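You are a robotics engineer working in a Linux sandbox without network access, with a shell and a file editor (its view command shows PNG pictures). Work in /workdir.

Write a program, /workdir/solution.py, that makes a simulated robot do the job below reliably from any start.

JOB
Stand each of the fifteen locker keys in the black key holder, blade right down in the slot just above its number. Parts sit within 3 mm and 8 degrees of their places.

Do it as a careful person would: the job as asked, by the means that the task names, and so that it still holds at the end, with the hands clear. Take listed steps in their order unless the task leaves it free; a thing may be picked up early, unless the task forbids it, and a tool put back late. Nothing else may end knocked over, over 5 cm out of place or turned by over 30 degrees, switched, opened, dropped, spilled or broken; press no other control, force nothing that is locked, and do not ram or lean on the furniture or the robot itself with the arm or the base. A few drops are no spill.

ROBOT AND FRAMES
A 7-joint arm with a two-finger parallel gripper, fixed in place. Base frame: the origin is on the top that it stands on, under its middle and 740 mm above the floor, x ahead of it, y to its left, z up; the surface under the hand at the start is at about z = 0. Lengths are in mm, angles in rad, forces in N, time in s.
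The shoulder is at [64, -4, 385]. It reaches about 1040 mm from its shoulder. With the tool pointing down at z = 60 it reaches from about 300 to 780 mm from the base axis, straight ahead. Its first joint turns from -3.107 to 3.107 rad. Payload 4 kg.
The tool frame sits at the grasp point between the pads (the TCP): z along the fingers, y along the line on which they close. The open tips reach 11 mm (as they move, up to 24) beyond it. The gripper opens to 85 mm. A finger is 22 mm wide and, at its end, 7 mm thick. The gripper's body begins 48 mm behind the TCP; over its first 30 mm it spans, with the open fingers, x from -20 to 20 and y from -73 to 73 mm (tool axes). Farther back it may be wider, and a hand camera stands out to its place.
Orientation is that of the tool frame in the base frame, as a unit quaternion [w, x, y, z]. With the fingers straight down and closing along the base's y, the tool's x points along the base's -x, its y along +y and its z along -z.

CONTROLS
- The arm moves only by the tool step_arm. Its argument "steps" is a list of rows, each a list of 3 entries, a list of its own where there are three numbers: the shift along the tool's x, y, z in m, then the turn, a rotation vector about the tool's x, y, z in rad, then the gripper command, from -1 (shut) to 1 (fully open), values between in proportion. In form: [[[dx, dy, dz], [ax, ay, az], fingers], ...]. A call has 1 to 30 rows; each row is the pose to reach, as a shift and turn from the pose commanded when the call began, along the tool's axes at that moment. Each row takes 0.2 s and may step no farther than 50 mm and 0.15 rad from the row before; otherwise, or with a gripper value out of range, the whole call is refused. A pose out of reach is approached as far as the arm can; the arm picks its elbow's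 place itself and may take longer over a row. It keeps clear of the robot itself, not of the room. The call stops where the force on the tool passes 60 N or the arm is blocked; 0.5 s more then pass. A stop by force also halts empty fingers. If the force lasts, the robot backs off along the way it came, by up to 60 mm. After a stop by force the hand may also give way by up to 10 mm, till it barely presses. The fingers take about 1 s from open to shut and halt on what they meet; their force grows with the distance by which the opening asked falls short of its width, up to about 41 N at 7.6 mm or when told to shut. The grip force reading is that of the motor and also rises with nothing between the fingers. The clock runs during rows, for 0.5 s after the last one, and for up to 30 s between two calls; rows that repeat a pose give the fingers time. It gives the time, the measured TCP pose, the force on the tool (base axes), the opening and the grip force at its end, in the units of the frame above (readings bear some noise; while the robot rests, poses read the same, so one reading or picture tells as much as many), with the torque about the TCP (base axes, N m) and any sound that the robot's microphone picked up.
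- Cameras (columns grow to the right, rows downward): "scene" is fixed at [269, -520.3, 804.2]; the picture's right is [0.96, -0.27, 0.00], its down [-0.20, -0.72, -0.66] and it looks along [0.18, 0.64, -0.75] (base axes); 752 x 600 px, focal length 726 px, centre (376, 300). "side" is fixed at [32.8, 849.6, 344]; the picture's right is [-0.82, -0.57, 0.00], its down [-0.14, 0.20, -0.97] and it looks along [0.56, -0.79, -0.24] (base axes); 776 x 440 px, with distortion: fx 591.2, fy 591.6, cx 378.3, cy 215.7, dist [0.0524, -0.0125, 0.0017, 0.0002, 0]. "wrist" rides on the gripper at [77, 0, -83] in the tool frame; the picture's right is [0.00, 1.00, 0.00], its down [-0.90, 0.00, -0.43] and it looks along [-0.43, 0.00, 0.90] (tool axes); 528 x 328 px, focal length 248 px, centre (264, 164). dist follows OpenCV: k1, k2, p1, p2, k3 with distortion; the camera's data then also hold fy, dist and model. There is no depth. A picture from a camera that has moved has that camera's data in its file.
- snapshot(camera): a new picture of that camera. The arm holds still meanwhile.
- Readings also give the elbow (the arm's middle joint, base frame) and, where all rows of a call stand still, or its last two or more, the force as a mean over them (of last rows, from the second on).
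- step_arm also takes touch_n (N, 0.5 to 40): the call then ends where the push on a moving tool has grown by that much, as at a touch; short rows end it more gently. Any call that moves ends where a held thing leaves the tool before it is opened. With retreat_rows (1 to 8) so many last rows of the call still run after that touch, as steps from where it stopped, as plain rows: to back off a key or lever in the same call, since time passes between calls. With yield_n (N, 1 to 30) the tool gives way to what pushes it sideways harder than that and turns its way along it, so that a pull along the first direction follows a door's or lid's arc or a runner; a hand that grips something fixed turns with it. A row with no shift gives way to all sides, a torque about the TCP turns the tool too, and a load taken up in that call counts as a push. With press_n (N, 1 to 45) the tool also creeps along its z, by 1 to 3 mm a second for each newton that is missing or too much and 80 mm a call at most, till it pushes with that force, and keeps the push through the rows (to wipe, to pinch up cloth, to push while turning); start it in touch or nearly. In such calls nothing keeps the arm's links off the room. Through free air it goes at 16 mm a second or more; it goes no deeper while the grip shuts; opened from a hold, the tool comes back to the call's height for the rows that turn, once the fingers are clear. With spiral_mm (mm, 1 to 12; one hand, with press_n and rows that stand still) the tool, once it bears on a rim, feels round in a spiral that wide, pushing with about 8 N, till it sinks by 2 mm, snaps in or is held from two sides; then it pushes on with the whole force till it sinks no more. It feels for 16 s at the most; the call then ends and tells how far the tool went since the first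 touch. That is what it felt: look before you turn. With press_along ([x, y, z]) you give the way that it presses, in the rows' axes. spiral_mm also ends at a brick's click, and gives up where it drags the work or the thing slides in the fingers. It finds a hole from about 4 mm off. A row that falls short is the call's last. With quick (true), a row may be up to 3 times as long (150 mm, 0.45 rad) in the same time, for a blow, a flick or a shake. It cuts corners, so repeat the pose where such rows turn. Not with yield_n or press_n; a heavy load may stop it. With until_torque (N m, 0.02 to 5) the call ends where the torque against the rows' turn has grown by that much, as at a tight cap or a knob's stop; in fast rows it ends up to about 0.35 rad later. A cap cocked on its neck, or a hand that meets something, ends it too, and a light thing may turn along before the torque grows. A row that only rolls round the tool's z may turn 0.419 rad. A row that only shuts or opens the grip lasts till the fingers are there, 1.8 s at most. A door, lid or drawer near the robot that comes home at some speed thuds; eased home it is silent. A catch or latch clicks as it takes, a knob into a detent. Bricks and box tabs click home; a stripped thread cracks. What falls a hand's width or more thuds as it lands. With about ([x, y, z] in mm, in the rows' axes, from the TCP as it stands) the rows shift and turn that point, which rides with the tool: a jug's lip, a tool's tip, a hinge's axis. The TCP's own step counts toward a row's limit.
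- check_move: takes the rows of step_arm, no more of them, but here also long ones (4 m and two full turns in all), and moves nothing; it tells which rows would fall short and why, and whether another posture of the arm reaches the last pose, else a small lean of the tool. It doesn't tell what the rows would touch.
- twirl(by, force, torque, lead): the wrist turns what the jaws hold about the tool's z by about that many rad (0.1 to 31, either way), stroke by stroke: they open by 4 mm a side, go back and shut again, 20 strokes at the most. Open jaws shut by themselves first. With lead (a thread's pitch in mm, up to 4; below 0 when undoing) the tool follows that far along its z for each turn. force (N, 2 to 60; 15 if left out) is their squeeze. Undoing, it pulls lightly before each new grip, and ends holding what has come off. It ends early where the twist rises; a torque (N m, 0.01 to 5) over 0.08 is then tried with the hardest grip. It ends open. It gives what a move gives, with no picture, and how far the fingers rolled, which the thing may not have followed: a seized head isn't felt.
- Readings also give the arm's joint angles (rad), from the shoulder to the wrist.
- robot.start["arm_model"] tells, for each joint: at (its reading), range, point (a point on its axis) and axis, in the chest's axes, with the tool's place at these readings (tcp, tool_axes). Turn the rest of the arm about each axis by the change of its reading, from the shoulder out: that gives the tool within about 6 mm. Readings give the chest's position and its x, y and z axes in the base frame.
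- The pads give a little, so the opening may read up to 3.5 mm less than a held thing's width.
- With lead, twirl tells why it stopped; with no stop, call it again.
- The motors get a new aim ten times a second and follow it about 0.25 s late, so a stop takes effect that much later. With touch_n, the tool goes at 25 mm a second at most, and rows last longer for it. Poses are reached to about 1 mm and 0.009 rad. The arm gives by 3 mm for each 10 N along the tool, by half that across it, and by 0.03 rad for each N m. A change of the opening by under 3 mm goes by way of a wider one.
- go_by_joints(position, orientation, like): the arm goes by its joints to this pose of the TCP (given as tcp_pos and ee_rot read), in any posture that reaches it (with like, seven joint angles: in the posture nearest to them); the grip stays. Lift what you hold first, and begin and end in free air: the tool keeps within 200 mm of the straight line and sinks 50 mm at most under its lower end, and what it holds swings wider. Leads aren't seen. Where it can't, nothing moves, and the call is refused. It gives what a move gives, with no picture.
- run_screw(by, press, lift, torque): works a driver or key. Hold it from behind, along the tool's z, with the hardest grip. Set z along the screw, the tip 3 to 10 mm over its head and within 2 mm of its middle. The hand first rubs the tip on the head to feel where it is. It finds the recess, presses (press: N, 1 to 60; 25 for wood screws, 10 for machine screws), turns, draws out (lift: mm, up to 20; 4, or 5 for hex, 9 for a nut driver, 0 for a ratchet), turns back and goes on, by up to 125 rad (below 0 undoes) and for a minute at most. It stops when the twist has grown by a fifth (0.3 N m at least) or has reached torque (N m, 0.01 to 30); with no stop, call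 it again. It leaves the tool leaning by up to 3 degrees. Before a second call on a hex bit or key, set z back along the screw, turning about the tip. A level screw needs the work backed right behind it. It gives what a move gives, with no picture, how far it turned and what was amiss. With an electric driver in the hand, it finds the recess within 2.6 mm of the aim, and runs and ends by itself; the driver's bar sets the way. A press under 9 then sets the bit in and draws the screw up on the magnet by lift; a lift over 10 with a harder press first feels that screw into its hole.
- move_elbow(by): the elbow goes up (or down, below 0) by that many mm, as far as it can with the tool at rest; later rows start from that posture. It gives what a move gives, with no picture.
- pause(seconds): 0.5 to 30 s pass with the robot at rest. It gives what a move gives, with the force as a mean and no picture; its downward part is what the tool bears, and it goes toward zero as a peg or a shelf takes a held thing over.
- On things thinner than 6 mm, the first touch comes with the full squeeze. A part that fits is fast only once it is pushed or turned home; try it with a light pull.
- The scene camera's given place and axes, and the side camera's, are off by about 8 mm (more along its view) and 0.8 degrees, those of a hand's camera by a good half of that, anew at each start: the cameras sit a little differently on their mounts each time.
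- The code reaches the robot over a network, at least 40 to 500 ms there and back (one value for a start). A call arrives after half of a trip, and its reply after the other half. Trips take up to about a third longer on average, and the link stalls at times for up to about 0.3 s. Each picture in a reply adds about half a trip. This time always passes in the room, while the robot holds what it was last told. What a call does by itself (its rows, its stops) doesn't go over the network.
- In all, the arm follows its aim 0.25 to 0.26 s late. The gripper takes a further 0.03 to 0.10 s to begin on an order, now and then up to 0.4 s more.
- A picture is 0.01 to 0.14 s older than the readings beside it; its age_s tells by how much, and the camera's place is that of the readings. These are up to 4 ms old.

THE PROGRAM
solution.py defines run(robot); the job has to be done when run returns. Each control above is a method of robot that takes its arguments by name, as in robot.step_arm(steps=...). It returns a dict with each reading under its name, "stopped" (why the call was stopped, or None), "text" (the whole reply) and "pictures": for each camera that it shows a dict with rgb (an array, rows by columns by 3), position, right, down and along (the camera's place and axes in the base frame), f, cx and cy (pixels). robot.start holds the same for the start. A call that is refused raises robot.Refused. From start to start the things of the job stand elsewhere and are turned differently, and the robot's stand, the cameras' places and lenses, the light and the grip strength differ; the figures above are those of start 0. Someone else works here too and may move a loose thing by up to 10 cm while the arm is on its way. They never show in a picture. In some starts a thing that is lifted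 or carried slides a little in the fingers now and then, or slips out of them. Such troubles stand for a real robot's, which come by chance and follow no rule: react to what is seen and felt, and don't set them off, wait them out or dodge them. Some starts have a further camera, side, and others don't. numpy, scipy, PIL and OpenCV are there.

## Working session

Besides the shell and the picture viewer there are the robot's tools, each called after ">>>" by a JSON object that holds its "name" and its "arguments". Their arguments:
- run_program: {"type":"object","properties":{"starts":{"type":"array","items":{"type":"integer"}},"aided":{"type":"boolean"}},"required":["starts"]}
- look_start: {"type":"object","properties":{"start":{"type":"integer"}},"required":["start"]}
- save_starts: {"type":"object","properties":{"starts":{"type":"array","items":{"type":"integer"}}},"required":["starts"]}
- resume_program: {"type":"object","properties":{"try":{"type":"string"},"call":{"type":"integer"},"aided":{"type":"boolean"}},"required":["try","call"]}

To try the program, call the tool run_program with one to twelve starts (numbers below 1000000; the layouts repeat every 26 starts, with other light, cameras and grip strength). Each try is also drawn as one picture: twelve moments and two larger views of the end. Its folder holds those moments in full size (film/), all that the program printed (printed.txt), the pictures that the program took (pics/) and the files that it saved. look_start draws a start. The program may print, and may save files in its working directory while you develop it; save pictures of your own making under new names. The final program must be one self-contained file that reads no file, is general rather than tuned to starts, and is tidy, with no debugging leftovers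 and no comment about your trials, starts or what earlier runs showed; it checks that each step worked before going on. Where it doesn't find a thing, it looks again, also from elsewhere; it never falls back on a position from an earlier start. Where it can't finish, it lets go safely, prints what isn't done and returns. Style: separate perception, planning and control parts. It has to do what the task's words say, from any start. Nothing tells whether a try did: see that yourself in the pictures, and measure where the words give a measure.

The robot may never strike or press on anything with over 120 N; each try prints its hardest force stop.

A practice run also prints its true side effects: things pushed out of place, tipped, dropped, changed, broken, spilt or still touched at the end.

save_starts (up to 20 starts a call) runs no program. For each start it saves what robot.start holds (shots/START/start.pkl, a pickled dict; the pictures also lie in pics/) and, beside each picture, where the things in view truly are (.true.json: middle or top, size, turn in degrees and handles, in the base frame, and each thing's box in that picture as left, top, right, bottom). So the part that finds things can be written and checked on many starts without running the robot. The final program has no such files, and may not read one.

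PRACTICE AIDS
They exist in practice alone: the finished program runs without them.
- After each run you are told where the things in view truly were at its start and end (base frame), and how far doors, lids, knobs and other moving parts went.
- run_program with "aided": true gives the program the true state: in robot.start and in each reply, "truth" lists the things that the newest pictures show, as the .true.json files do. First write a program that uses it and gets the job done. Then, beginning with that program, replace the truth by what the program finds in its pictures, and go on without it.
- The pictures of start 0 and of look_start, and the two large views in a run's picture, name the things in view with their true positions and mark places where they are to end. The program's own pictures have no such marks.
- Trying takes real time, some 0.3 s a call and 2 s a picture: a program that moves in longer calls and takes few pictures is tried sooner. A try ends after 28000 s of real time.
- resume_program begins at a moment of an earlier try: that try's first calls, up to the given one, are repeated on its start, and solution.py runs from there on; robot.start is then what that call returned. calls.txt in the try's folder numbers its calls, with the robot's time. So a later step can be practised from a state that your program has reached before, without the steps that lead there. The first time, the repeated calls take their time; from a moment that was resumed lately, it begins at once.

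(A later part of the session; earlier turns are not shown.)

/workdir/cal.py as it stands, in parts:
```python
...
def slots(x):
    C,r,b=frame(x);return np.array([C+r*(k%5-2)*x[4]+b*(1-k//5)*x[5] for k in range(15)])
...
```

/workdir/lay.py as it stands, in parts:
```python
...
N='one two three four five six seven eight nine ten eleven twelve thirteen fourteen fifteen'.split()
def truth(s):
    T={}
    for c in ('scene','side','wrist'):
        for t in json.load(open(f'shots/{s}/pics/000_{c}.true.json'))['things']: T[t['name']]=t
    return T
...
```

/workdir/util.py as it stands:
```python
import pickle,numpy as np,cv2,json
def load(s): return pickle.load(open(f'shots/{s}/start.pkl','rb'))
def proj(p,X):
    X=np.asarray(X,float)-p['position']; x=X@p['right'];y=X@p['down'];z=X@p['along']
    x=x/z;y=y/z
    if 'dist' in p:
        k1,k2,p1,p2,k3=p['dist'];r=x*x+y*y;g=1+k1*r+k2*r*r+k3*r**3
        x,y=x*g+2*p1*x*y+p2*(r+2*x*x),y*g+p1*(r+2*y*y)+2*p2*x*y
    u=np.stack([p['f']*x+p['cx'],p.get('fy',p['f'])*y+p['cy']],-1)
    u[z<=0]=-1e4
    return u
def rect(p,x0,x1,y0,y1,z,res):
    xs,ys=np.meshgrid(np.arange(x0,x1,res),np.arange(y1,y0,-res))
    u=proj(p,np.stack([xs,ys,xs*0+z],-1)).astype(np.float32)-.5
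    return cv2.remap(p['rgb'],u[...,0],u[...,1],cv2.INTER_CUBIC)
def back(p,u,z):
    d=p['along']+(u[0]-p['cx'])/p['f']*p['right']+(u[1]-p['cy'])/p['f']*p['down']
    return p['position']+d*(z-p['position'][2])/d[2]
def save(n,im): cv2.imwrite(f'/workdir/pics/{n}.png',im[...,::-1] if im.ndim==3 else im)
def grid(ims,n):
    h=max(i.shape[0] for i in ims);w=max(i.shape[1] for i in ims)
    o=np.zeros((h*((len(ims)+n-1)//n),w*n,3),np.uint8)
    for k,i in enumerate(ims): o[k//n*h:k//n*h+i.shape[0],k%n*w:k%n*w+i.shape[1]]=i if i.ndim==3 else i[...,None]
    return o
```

View /workdir/pics/a.png

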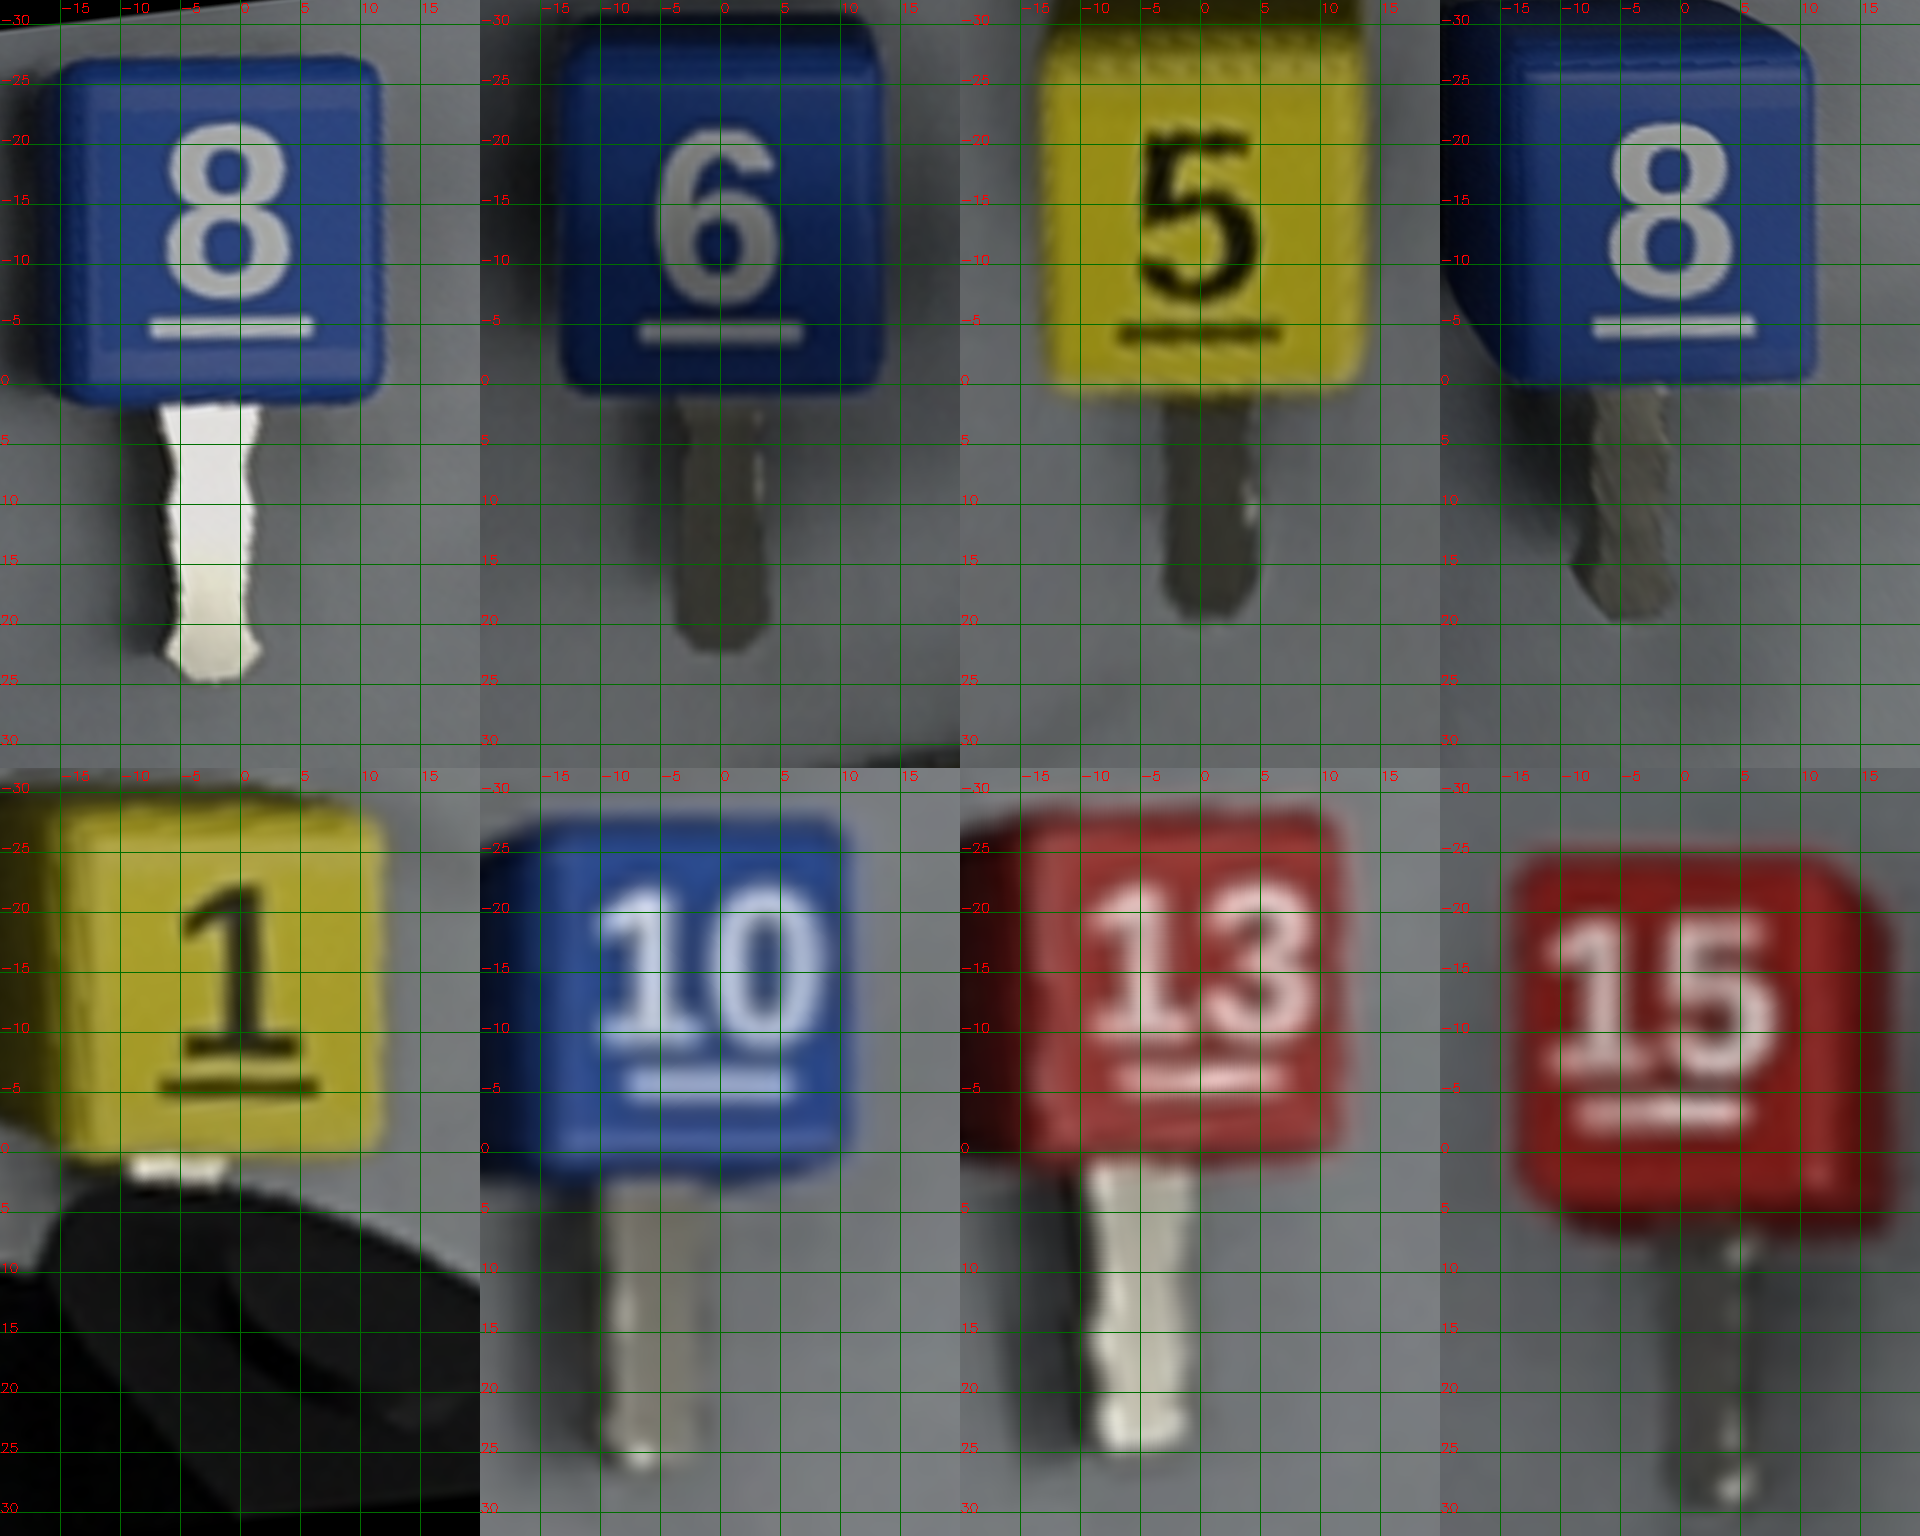

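View /workdir/pics/b.png

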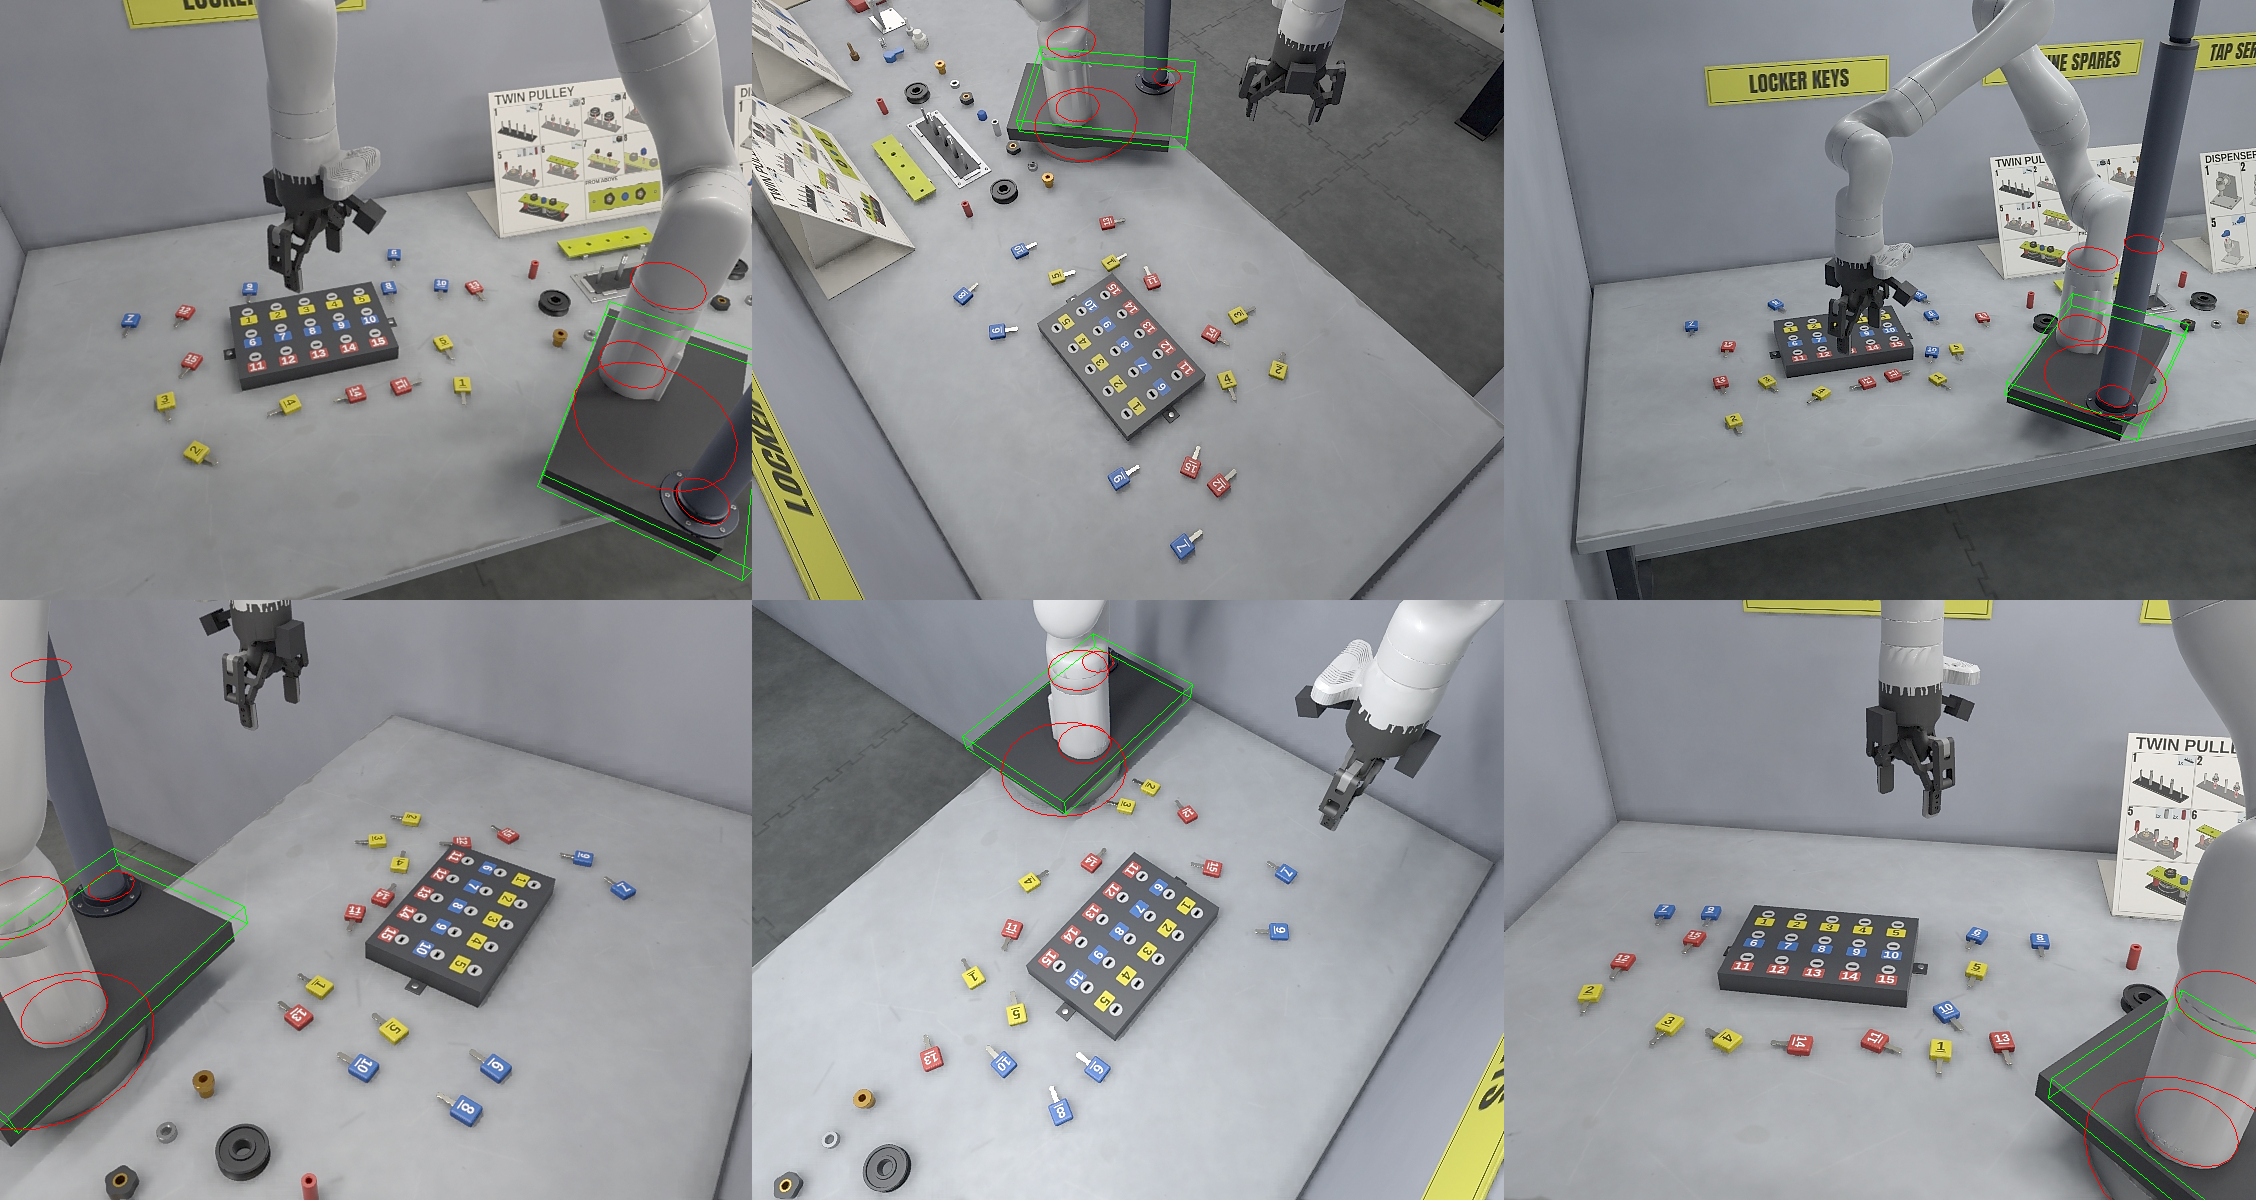

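```bash
cd /workdir; mkdir -p src; cat > src/a_base.py <<'E'
"""Stands fifteen numbered locker keys in their slots of the key holder.

A lying key is pinched across its head with the hand leaning over it, so that a quarter turn about
the line of the jaws stands it blade down. A key that cannot be taken that way is first laid on a
free patch of the bench. Lengths are in mm; poses are 4 x 4 matrices in the base frame.
"""
from dataclasses import dataclass, field
from functools import cached_property
from itertools import product

import cv2
import numpy as np
from numpy.linalg import inv, norm
from scipy.ndimage import map_coordinates
from scipy.optimize import least_squares
from scipy.spatial.transform import Rotation

# ======================================================================================
# Shapes
# ======================================================================================

NUMBERS = range(1, 16)
YELLOW, BLUE, RED = range(3)

# Key frame: from the middle of the head, x and y to the right and top of its number, z out of it.
HEAD = np.array([14.0, 15.0, 6.0])  # half sizes
HEAD_ROUNDING = 3.0
BLADE = np.array([4.0, 12.0, 1.3])  # half sizes
BLADE_MIDDLE = -HEAD[1] - BLADE[1]
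BLADE_LENGTH = 2 * BLADE[1]

# Holder frame: from the mouth of the middle slot, x and y to the right and top of its numbers.
SLOT_PITCH = (52.0, 56.0)
HOLDER_HEIGHT = 32.0
HOLDER_BODY = ((-135, -97, -HOLDER_HEIGHT), (135, 80, 0))
HOLDER_LUGS = ((-158, -28, -HOLDER_HEIGHT), (158, 8, 7 - HOLDER_HEIGHT))
LABEL = np.array([14.5, 10.0, 0.0])  # half sizes
LABEL_OFFSET = np.array([0.0, -21.6, 0.0])

CORNERS = np.array(list(product((-1.0, 1.0), repeat=3)))


def shift(x=0.0, y=0.0, z=0.0):
    pose = np.eye(4)
    pose[:3, 3] = x, y, z
    return pose


def make_pose(position, rotation):
    pose = shift(*position)
    pose[:3, :3] = rotation
    return pose


def turn(axis, degrees):
    return make_pose((0, 0, 0), Rotation.from_euler(axis, degrees, degrees=True).as_matrix())


def nudge(values):
    """Pose from a shift and a rotation vector in degrees."""
    return make_pose(values[:3], cv2.Rodrigues(np.radians(values[3:6]))[0])


def carry(pose, points):
    """Points of a frame, or of each of a stack of frames, in the frame above."""
    moved = np.asarray(points) @ np.swapaxes(pose[..., :3, :3], -1, -2)
    return moved + (pose[:3, 3] if pose.ndim == 2 else pose[..., None, :3, 3])


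def gap(one, other):
    """Distance and angle in degrees between two poses."""
    step = inv(one) @ other
    return norm(step[:3, 3]), np.degrees(Rotation.from_matrix(step[:3, :3]).magnitude())


def unit(vectors):
    return vectors / np.maximum(norm(vectors, axis=-1, keepdims=True), 1e-9)


def box(frame, low, high):
    """A box as its middle's pose and its half sizes."""
    low, high = np.array(low, float), np.array(high, float)
    return frame @ shift(*(low + high) / 2), np.abs(high - low) / 2


def box_corners(pose, half):
    return carry(pose, CORNERS * half)


def plane_grid(half_x, half_y, step):
    """Points of the plane z = 0, in the order of a picture's pixels."""
    columns, rows = round(half_x / step), round(half_y / step)
    x, y = np.meshgrid(np.arange(-columns, columns + 1), np.arange(rows, -rows - 1, -1))
    return np.stack([x, y, 0 * x], -1) * step


def colour_of(number):
    return (number - 1) // 5


def slot_of(number):
    """The mouth of a number's slot in the holder frame."""
    row, column = divmod(number - 1, 5)
    return np.array([(column - 2) * SLOT_PITCH[0], (1 - row) * SLOT_PITCH[1], 0.0])


def seat_of(holder, number, backward=False):
    """The pose of a key that stands right down in its slot."""
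    upright = turn("z", 180 * backward) @ turn("x", 90)
    return holder @ shift(*slot_of(number)) @ shift(z=HEAD[1]) @ upright


def key_boxes(pose):
    return [(pose, HEAD), (pose @ shift(y=BLADE_MIDDLE), BLADE)]


def tip_reach(opening):
    """How far the finger tips, which swing on links, lie beyond the TCP."""
    return np.sqrt(57.0 ** 2 - (opening / 2 - 6) ** 2) - 32.8


def finger_boxes(opening):
    """Pad, its backing and the knuckle of both fingers, in the tool frame."""
    inner, tip = opening / 2, tip_reach(opening)
    parts = ((11, 7.5, 38, 0), (9, 13.5, 42, 6), (14, 31, 56, 44))
    return [box(np.eye(4), (-wide, side * inner, tip - root), (wide, side * (inner + thick), tip - end))
            for side in (-1, 1) for wide, thick, root, end in parts]

E
cat > src/b_see.py <<'E'

# ======================================================================================
# Perception
# ======================================================================================

PRINT_STEP = 0.5
PRINT_GRID = plane_grid(11, 11, PRINT_STEP)


@dataclass
class Blob:
    colour: int
    outline: np.ndarray
    middle: np.ndarray
    area: float


class View:
    """A picture with its camera. A wrist picture also knows the pose and opening of the hand."""

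    def __init__(self, picture, tool=None, mount=None, opening=None):
        self.picture, self.tool, self.opening = picture, tool, opening
        self.pose = self.given_pose(picture) if tool is None else tool @ mount
        self.focal = np.array([picture["f"], picture.get("fy", picture["f"])], float)
        self.centre = np.array([picture["cx"], picture["cy"]], float) - 0.5
        self.bulge = picture["dist"][0] if "dist" in picture else 0.0
        self.shape = picture["rgb"].shape[:2]

    @staticmethod
    def given_pose(picture):
        axes = np.stack([picture[name] for name in ("right", "down", "along")], 1)
        return make_pose(picture["position"], Rotation.from_matrix(axes).as_matrix())

    @property
    def eye(self):
        return self.pose[:3, 3]

    def project(self, points):
        local = (np.asarray(points) - self.eye) @ self.pose[:3, :3]
        flat = local[..., :2] / np.maximum(local[..., 2:], 1.0)
        spread = np.minimum((flat ** 2).sum(-1, keepdims=True), 1.0)
        return flat * (1 + self.bulge * spread) * self.focal + self.centre

    def rays(self, pixels):
        flat = (np.asarray(pixels) - self.centre) / self.focal
        flat = flat / (1 + self.bulge * (flat ** 2).sum(-1, keepdims=True))
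        return unit(flat @ self.pose[:3, :2].T + self.pose[:3, 2])

    def on_level(self, pixels, height):
        """Where the rays through some pixels come down to a height."""
        rays = self.rays(pixels)
        return self.eye + rays * (height - self.eye[2]) / np.minimum(rays[..., 2:], -1e-3)

    def pixel_size(self, point):
        return (point - self.eye) @ self.pose[:3, 2] / self.focal[0]

    def sample(self, image, points):
        pixels = self.project(points)
        return map_coordinates(image, [pixels[..., 1], pixels[..., 0]], order=1, output=np.float32)

    def cover(self, boxes, grow=0.0):
        """Mask of the pixels that some boxes cover."""
        mask = np.zeros(self.shape, np.uint8)
        for pose, half in boxes:
            pixels = self.project(box_corners(pose, half + grow)).clip(-3e4, 3e4)
            cv2.fillConvexPoly(mask, cv2.convexHull(np.round(pixels).astype(np.int32)), 1)
        return mask > 0

    @cached_property
    def unhidden(self):
        """1 where the fingers leave the view free."""
        fingers = [] if self.tool is None else finger_boxes(self.opening)
        return 1 - self.cover([(self.tool @ pose, half) for pose, half in fingers], 1.5).astype(np.float32)

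    def shows(self, points):
        return self.sample(self.unhidden, points).min() > 0.99

    @cached_property
    def rgb(self):
        """The picture with its colour cast taken out."""
        rgb = np.asarray(self.picture["rgb"], np.float32)
        pixels = rgb[::4, ::4].reshape(-1, 3)
        greys = pixels[(np.ptp(pixels, axis=1) < 0.3 * pixels.max(1)) & (pixels.min(1) > 25)]
        if len(greys) < 100:
            return rgb
        return rgb / np.median(greys / greys.mean(1, keepdims=True), axis=0)

    @cached_property
    def tints(self):
        """How strongly yellow, blue and red each pixel is."""
        red, green, blue = np.moveaxis(self.rgb, -1, 0)
        return np.stack([np.minimum(red, green) - blue, blue - (2 * red + green) / 3, red - np.maximum(green, blue)])

    @cached_property
    def colours(self):
        """Masks of the yellow, blue and red pixels."""
        tints = np.stack([cv2.GaussianBlur(tint, (0, 0), 0.7) for tint in self.tints])
        strong = tints.max(0) > 5 + 0.27 * cv2.GaussianBlur(self.rgb.max(2), (0, 0), 0.7)
        return [strong & (tints.argmax(0) == colour) for colour in (YELLOW, BLUE, RED)]

    @cached_property
    def inks(self):
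        """For each colour of ground, an image in which the print on it is bright."""
        red, green, blue = np.moveaxis(self.rgb, -1, 0)
        return [-(red + green) / 2, (red + green) / 2, (green + blue) / 2]

    def blobs(self, ignore=None):
        found = []
        for colour, mask in enumerate(self.colours):
            mask = (mask if ignore is None else mask & ~ignore).astype(np.uint8)
            mask = cv2.morphologyEx(mask, cv2.MORPH_CLOSE, np.ones((3, 3), np.uint8))
            for contour in cv2.findContours(mask, cv2.RETR_EXTERNAL, cv2.CHAIN_APPROX_SIMPLE)[0]:
                hull = cv2.convexHull(contour)
                moments = cv2.moments(hull)
                if moments["m00"] >= 20:
                    middle = np.array([moments["m10"], moments["m01"]]) / moments["m00"]
                    found.append(Blob(colour, hull[:, 0].astype(float), middle, moments["m00"]))
        return found


def find_holder(view):
    """The holder's rough pose from its three rows of coloured labels, or None."""
    blobs = view.blobs()
    if len(blobs) < 9:
        return None
    seen = np.array([complex(*view.on_level(blob.middle, HOLDER_HEIGHT)[:2]) for blob in blobs])
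    labels = np.array([complex(*(slot_of(number) + LABEL_OFFSET)[:2]) for number in NUMBERS])
    unlike = np.array([[1e3 * (blob.colour != colour_of(number)) for blob in blobs] for number in NUMBERS])
    best, most = None, 8
    for first, second in product(range(len(blobs)), repeat=2):
        step = seen[second] - seen[first]
        if blobs[first].colour != blobs[second].colour or abs(abs(step) - SLOT_PITCH[0]) > 9:
            continue
        for column in range(4):
            heading = step / abs(step)
            origin = seen[first] - heading * labels[5 * blobs[first].colour + column]
            for tolerance in (14, 11, 9):
                misses = np.abs((origin + heading * labels)[:, None] - seen) + unlike
                hits = np.flatnonzero(misses.min(1) < tolerance)
                if len(hits) < 4:
                    break
                model, found = labels[hits], seen[misses.argmin(1)[hits]]
                heading = np.exp(1j * np.angle(np.vdot(model - model.mean(), found - found.mean())))
                origin = found.mean() - heading * model.mean()
            if len(hits) > most and {0, 4} <= set(hits % 5):
                most = len(hits)
                best = shift(origin.real, origin.imag, HOLDER_HEIGHT) @ turn("z", np.angle(heading, deg=True))
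    return best


def find_slots(view, holder):
    """Pixels of the slot mouths that show near where the holder's pose puts them, by number."""
    step = 0.25
    x, y, _ = np.moveaxis(plane_grid(11.5, 11.5, step), -1, 0)
    ring = (np.hypot(x, y) < 10) & ((np.abs(x) > 5.8) | (np.abs(y) > 2.7))
    ring = cv2.GaussianBlur(ring.astype(np.float32), (0, 0), 2.5)
    grey, window, found = view.rgb.min(2), plane_grid(24, 24, step), {}
    for number in NUMBERS:
        mouth = holder @ shift(*slot_of(number))
        scores = cv2.matchTemplate(view.sample(grey, carry(mouth, window)), ring, cv2.TM_CCOEFF_NORMED)
        _, peak, _, (column, row) = cv2.minMaxLoc(scores[1:-1, 1:-1])
        around = scores[row:row + 3, column:column + 3]
        if peak < 0.88 or around.max() > peak:
            continue
        fine = [(low - high) / (2 * (low + high - 2 * top) - 1e-9) for low, top, high in (around[1], around[:, 1])]
        right, down = (np.add((column + 1, row + 1), fine) - len(scores) // 2) * step
        mouth = mouth @ shift(right, -down)
        if view.shows(carry(mouth, plane_grid(10, 10, 5))):
            found[number] = view.project(mouth[:3, 3])
    return found


def calibrate(views, holder, mount):
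    """Fits the holder's pose and the wrist camera's mount to the slots in several wrist views.

    Returns both and the number of views that agree with them; the views get their fitted poses.
    """
    sightings = [(view, slots) for view in views if len(slots := find_slots(view, holder)) >= 4]

    def unpack(values):
        return holder @ nudge([*values[:3], 0, 0, values[3]]), mount @ nudge(values[4:])

    def misses(values):
        fitted_holder, fitted_mount = unpack(values)
        for view in views:
            view.pose = view.tool @ fitted_mount
        return [(view.project(carry(fitted_holder, [slot_of(number) for number in slots]))
                 - list(slots.values())).ravel() for view, slots in sightings]

    trust = np.array([0.001, 0.001, 0.1, 0.001, 0.1, 0.1, 0.1, 0.6, 0.6, 0.6])
    fit = least_squares(lambda values: np.concatenate([*misses(values), trust * values]), np.zeros(10),
                        loss="soft_l1", f_scale=0.4)
    return *unpack(fit.x), sum(np.median(np.abs(miss)) < 0.6 for miss in misses(fit.x))


def standardised(values):
    values = values - values.mean()
    return values / max(norm(values), 1e-6)


def learn_prints(views, holder):
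    """What the face of each key shows: the number of its label on the holder, underlined."""
    x, y, _ = np.moveaxis(PRINT_GRID, -1, 0)
    underline = np.clip((7.05 - np.abs(x)) / PRINT_STEP, 0, 1) * np.clip((1.1 - np.abs(y + 7.7)) / PRINT_STEP, 0, 1)
    underline = cv2.GaussianBlur(underline, (0, 0), 0.9)
    prints = {}
    for number in NUMBERS:
        on_label = (PRINT_GRID - (0, 1.9, 0)) / (0.98 if number < 10 else 0.89)
        inside = (np.abs(on_label[..., :2]) < LABEL[:2] - 1.5).all(-1)
        points = carry(holder, slot_of(number) + LABEL_OFFSET + on_label[inside])
        clear = sorted((view for view in views if view.shows(points)), key=lambda view: norm(view.eye - points[0]))
        if clear:
            ink = np.mean([standardised(view.sample(view.inks[colour_of(number)], points)) for view in clear[:3]], 0)
            ground, full = np.percentile(ink, (25, 97))
            face = underline.copy()
            face[inside] += (ink - ground) / (full - ground)
            prints[number] = face.astype(np.float32)
    return prints


def fit_print(views, prints, number, pose, free):
    """Moves a key's pose along some of its six freedoms till its print matches the views best.

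    Returns the correlation and the pose.
    """
    wanted = standardised(prints[number].ravel())
    face = PRINT_GRID.reshape(-1, 3) + (0, 0, HEAD[2])

    def moved(values):
        return pose @ nudge(values @ np.eye(6)[list(free)])

    def misses(values):
        points = carry(moved(values), face)
        return np.concatenate([standardised(view.sample(view.inks[colour_of(number)], points)) - wanted
                               for view in views]).astype(float)

    def slopes(values):
        return np.stack([(misses(values + step) - misses(values - step)) / 0.6 for step in 0.3 * np.eye(len(free))], 1)

    fit = least_squares(misses, np.zeros(len(free)), slopes, max_nfev=20, ftol=1e-3)
    return 1 - fit.cost / len(views), moved(fit.x)


def read_keys(view, prints, numbers, around, radius):
    """The keys whose prints lie in the plane of a key's face at `around`, within a radius of it.

    Returns their poses by number.
    """
    window = plane_grid(11 + radius, 11 + radius, PRINT_STEP) + (0, 0, HEAD[2])
    ink, best = view.inks[colour_of(numbers[0])], {}
    for angle in range(0, 360, 10):
        frame = around @ turn("z", angle)
        patch = view.sample(ink, carry(frame, window))
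        for number in numbers:
            scores = cv2.matchTemplate(patch, prints[number], cv2.TM_CCOEFF_NORMED)
            _, score, _, at = cv2.minMaxLoc(np.where(scores < 0.999, scores, 0))
            if score > best.get(number, (0.55,))[0]:
                right, down = (np.array(at) - len(scores) // 2) * PRINT_STEP
                best[number] = score, frame @ shift(right, -down)
    fits = {number: fit_print([view], prints, number, pose, (0, 1, 5)) for number, (_, pose) in best.items()}
    keys = {}
    for number, (score, pose) in fits.items():
        rivals = [rival for other, (rival, place) in fits.items() if other != number and gap(pose, place)[0] < 15]
        if score > max(0.8, max(rivals, default=0) + 0.03) and view.shows(carry(pose, PRINT_GRID + (0, 0, HEAD[2]))):
            keys[number] = pose
    return keys


def head_outline(view, pose):
    """Pixels round the eight rounded corners of a key's head."""
    centres = carry(pose, CORNERS * (HEAD - HEAD_ROUNDING))
    rays = unit(centres - view.eye)
    across = unit(np.cross(rays, view.pose[:3, 1]))
    angles = np.linspace(0, 2 * np.pi, 24, endpoint=False)[:, None, None]
    rims = centres + HEAD_ROUNDING * (np.cos(angles) * across + np.sin(angles) * np.cross(rays, across))
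    return view.project(rims).reshape(-1, 2)


def sharp_outline(view, blob):
    """A blob's outline to a fraction of a pixel: where its tint has fallen to half."""
    zoom = 4
    low = np.maximum(blob.outline.min(0).astype(int) - 6, 0)
    high = blob.outline.max(0).astype(int) + 7
    tint = cv2.GaussianBlur(view.tints[blob.colour], (0, 0), 0.6)[low[1]:high[1], low[0]:high[0]]
    tint = cv2.resize(tint, None, fx=zoom, fy=zoom, interpolation=cv2.INTER_LINEAR)
    near = np.zeros(tint.shape, np.uint8)
    cv2.fillConvexPoly(near, np.round((blob.outline - low + 0.5) * zoom - 0.5).astype(np.int32), 1)
    level = cv2.dilate(tint * near, cv2.getStructuringElement(cv2.MORPH_ELLIPSE, (5 * zoom + 1,) * 2))
    near = cv2.dilate(near, cv2.getStructuringElement(cv2.MORPH_ELLIPSE, (3 * zoom + 1,) * 2))
    points = cv2.findNonZero(((tint > np.maximum(level / 2, 4)) & (near > 0)).astype(np.uint8))
    return blob.outline if points is None else (cv2.convexHull(points)[:, 0] + 0.5) / zoom - 0.5 + low


def fit_head(view, number, pose):
    """Fits a key that can slide and pivot between the jaws to the outline of its head.

    Returns the pose, or None where no such head shows near the given one.
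    """
    expected = view.project(pose[:3, 3])
    size = view.pixel_size(pose[:3, 3])
    blobs = [blob for blob in view.blobs() if blob.colour == colour_of(number)
             and norm(blob.middle - expected) * size < 20 and blob.area * size ** 2 > 220]
    if not blobs:
        return None
    angles = np.linspace(0, 2 * np.pi, 32, endpoint=False)
    directions = np.stack([np.cos(angles), np.sin(angles)])
    outline = sharp_outline(view, min(blobs, key=lambda blob: norm(blob.middle - expected)))
    extents = (outline @ directions).max(0)
    trust = np.array([0.3, 0.15, 0.1, 0.03, 0.5, 0.5])

    def misses(values):
        model = (head_outline(view, pose @ nudge(values)) @ directions).max(0)
        return np.concatenate([model - extents, trust * values])

    fit = least_squares(misses, np.zeros(6), loss="soft_l1", f_scale=0.7)
    return pose @ nudge(fit.x) if np.abs(fit.fun[:len(angles)]).mean() < 1.0 else None

E
cat > t.py <<'E'
exec(open('src/a_base.py').read()+open('src/b_see.py').read())
from util import load,save,grid
from lay import truth,N
np.set_printoptions(precision=1,suppress=True,linewidth=170)
ims=[];allk=[];H={};top=[]
for s in range(26):
    d=load(s);V={c:View(p) for c,p in d['pictures'].items()}
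    hs={c:find_holder(v) for c,v in V.items()};h=hs['scene'];T=truth(s)
    v=V['scene'];bl=v.blobs(v.cover([box(h,*HOLDER_BODY)],1))
    err=[];ar=[]
    for n in range(1,16):
        t=T[f'locker {N[n-1]} key'];K=shift(*t['centre'])@turn('z',t['yaw'])@shift(y=12)
        e=[(norm(v.on_level(b.middle,7)-K[:3,3]),i) for i,b in enumerate(bl) if b.colour==colour_of(n)];b=bl[min(e)[1]]
        err.append(v.on_level(b.middle,7)-K[:3,3]);ar.append(b.area*v.pixel_size(K[:3,3])**2)
    e=np.median(err,0);h=shift(-e[0],-e[1])@h;yaw=np.degrees(np.arctan2(h[1,0],h[0,0]));h=shift(*h[:3,3])@turn('z',round(yaw/45)*45);H[s]=h
    allk+=[carry(inv(h),np.array(t['centre'])) for n,t in T.items() if 'key' in n]
    print(s,[c for c in hs if hs[c] is not None],round(yaw,1),'base',inv(h)[:2,3],'err',e[:2],round(np.abs(err-e).max(),1),'area',int(min(ar)),int(max(ar)),len(bl),[(n,carry(inv(h),np.array(t['centre']))) for n,t in T.items() if 'key' not in n])
    if s in (0,5,9,14,17,20):
        im=v.rgb.clip(0,255).astype(np.uint8)
        for b in bl: cv2.polylines(im,[b.outline.astype(np.int32)],True,[(255,255,0),(0,255,255),(255,0,255)][b.colour])
        ims.append(im)
    if s in (1,5,9,12,19,11):
        g=carry(h,plane_grid(800,600,2)+(100,0,-32));im=np.stack([v.sample(v.rgb[...,i],g+[e[0],e[1],0]) for i in range(3)],-1).clip(0,255).astype(np.uint8)
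        for x in range(0,800,50): cv2.line(im,(x,0),(x,700),(0,255,0) if x==350 else (0,120,0));cv2.line(im,(0,x),(900,x),(0,255,0) if x==300 else (0,120,0))
        top.append(im)
print(np.min(allk,0),np.max(allk,0));save('a',grid(ims,3));save('b',grid(top,3))
import pickle;pickle.dump(H,open('holders.pkl','wb'))
def tri(obs):
    A=np.zeros((3,3));b=np.zeros(3)
    for s,u in obs:
        v=View(load(s)['pictures']['scene']);r=v.rays(np.array(u,float));M=np.eye(3)-np.outer(r,r);A+=M;b+=M@v.eye
    return np.linalg.solve(A,b)
print('corner ++',tri([(1,(542,470)),(5,(418,139)),(9,(503,392)),(10,(234,323)),(12,(431,86)),(18,(532,474))]))
print('corner +-',tri([(1,(610,310)),(5,(255,124)),(12,(309,203)),(19,(237,490))]))
print('pole',tri([(1,(700,499)),(5,(403,82)),(9,(608,405)),(10,(107,295))]))
E
python3 t.py
```

```text
0 ['scene', 'wrist', 'side'] -134.2 base [ 470.  -346.4] err [-12.7  17.2] 9.7 area 760 872 17 []
1 ['scene', 'wrist'] -135.5 base [ 467.2 -344.5] err [-11.2  17.6] 9.5 area 534 891 26 []
2 ['scene', 'wrist'] -136.1 base [ 418.2 -295.4] err [ -0.8 -37.2] 15.3 area 739 839 16 []
3 ['scene', 'side'] -180.0 base [ 471.1 -296. ] err [20.2 -4.9] 9.2 area 699 844 17 []
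4 ['scene', 'wrist', 'side'] -135.0 base [ 518.9 -299.5] err [ 18.6 -21.5] 16.0 area 535 827 25 [('cable guard', array([458.8,  36.4, -12. ]))]
5 ['scene', 'wrist', 'side'] -133.9 base [ 521.5 -297.1] err [ 6.4 -2.3] 12.8 area 680 901 30 []
6 ['scene', 'wrist', 'side'] -90.4 base [ 469.9 -345.5] err [-10.6  -0.7] 2.4 area 716 925 27 [('cable guard', array([459.9,  40.5, -12. ]))]
7 ['scene', 'side'] -179.4 base [ 469.3 -345.2] err [18.5 -8.3] 3.8 area 701 915 18 []
8 ['scene', 'side'] -90.4 base [ 470.2 -345.9] err [-2.2 -2.8] 4.0 area 590 883 26 [('cable guard', array([460.2,  40.1, -12. ]))]
9 ['scene', 'side'] -136.1 base [ 468.6 -290.9] err [-15.2  37.4] 57.0 area 432 728 27 []
10 ['scene', 'wrist', 'side'] -90.2 base [ 469.  -344.5] err [  3.6 -12.1] 6.3 area 310 823 19 []
11 ['scene', 'wrist', 'side'] -89.9 base [ 470.1 -343.3] err [-18.6   1.5] 10.3 area 621 904 27 [('brass bush', array([ 420.1, -137.3,  -18. ]))]
12 ['scene', 'side'] -90.0 base [-230.6 -345.1] err [-8.1  7.8] 3.4 area 754 855 19 []
13 ['scene', 'wrist', 'side'] -135.3 base [ 470.3 -344.8] err [6.1 8.7] 2.5 area 660 848 19 []
14 ['scene', 'wrist', 'side'] -134.8 base [ 471.9 -346.6] err [10.1 -1.1] 3.4 area 567 885 24 [('cable guard', array([462. ,  39.5, -12. ]))]
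15 ['scene', 'wrist', 'side'] -135.4 base [ 520.6 -295. ] err [-4.9 -6.4] 5.2 area 687 852 17 []
16 ['scene', 'wrist', 'side'] -134.8 base [ 469.1 -344.5] err [ 2.4 10.1] 9.1 area 605 922 25 [('brass bush', array([ 418.9, -138.7,  -18. ]))]
17 ['scene', 'wrist', 'side'] -134.7 base [ 521.  -345.1] err [-21.8 -12.9] 3.0 area 627 835 28 [('cable guard', array([461.6,  41. , -12. ]))]
18 ['scene', 'wrist', 'side'] 135.2 base [ 470.2 -298.8] err [ 9.2 -8.7] 8.2 area 637 869 25 [('brass bush', array([ 420. , -142.6,  -18. ]))]
19 ['scene', 'wrist', 'side'] -179.9 base [ 472.2 -295.1] err [-29.  -10.1] 10.6 area 721 880 17 []
20 ['scene', 'wrist', 'side'] -90.4 base [ 518.7 -295. ] err [  2.  -15.5] 9.0 area 630 868 26 []
21 ['scene'] -134.2 base [ 420.5 -345.7] err [-6.4 19.5] 5.8 area 616 918 29 [('cable guard', array([460.1,  40.4, -12. ]))]
22 ['scene', 'wrist', 'side'] -134.6 base [ 520.6 -294.5] err [11.2 -2.2] 3.2 area 669 899 27 [('brass bush', array([ 420.9, -138.2,  -18. ]))]
23 ['scene', 'wrist', 'side'] -135.9 base [ 519.  -296.3] err [-20.6 -12.1] 14.2 area 595 848 20 []
24 ['scene', 'side'] -134.9 base [ 471.7 -343.2] err [ -2.9 -28.8] 6.2 area 733 862 17 []
25 ['scene', 'wrist', 'side'] -134.4 base [ 469.7 -343.8] err [ 3.6 14.6] 8.7 area 660 853 24 [('cable guard', array([459.8,  42.3, -12. ]))]
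[-337.7 -248.3  -26. ] [339.7 203.9 -26. ]
corner ++ [153.4 151.4 124.4]
corner +- [ 112.4 -132.5   82.5]
pole [-60.7 166.5  80.5]
```

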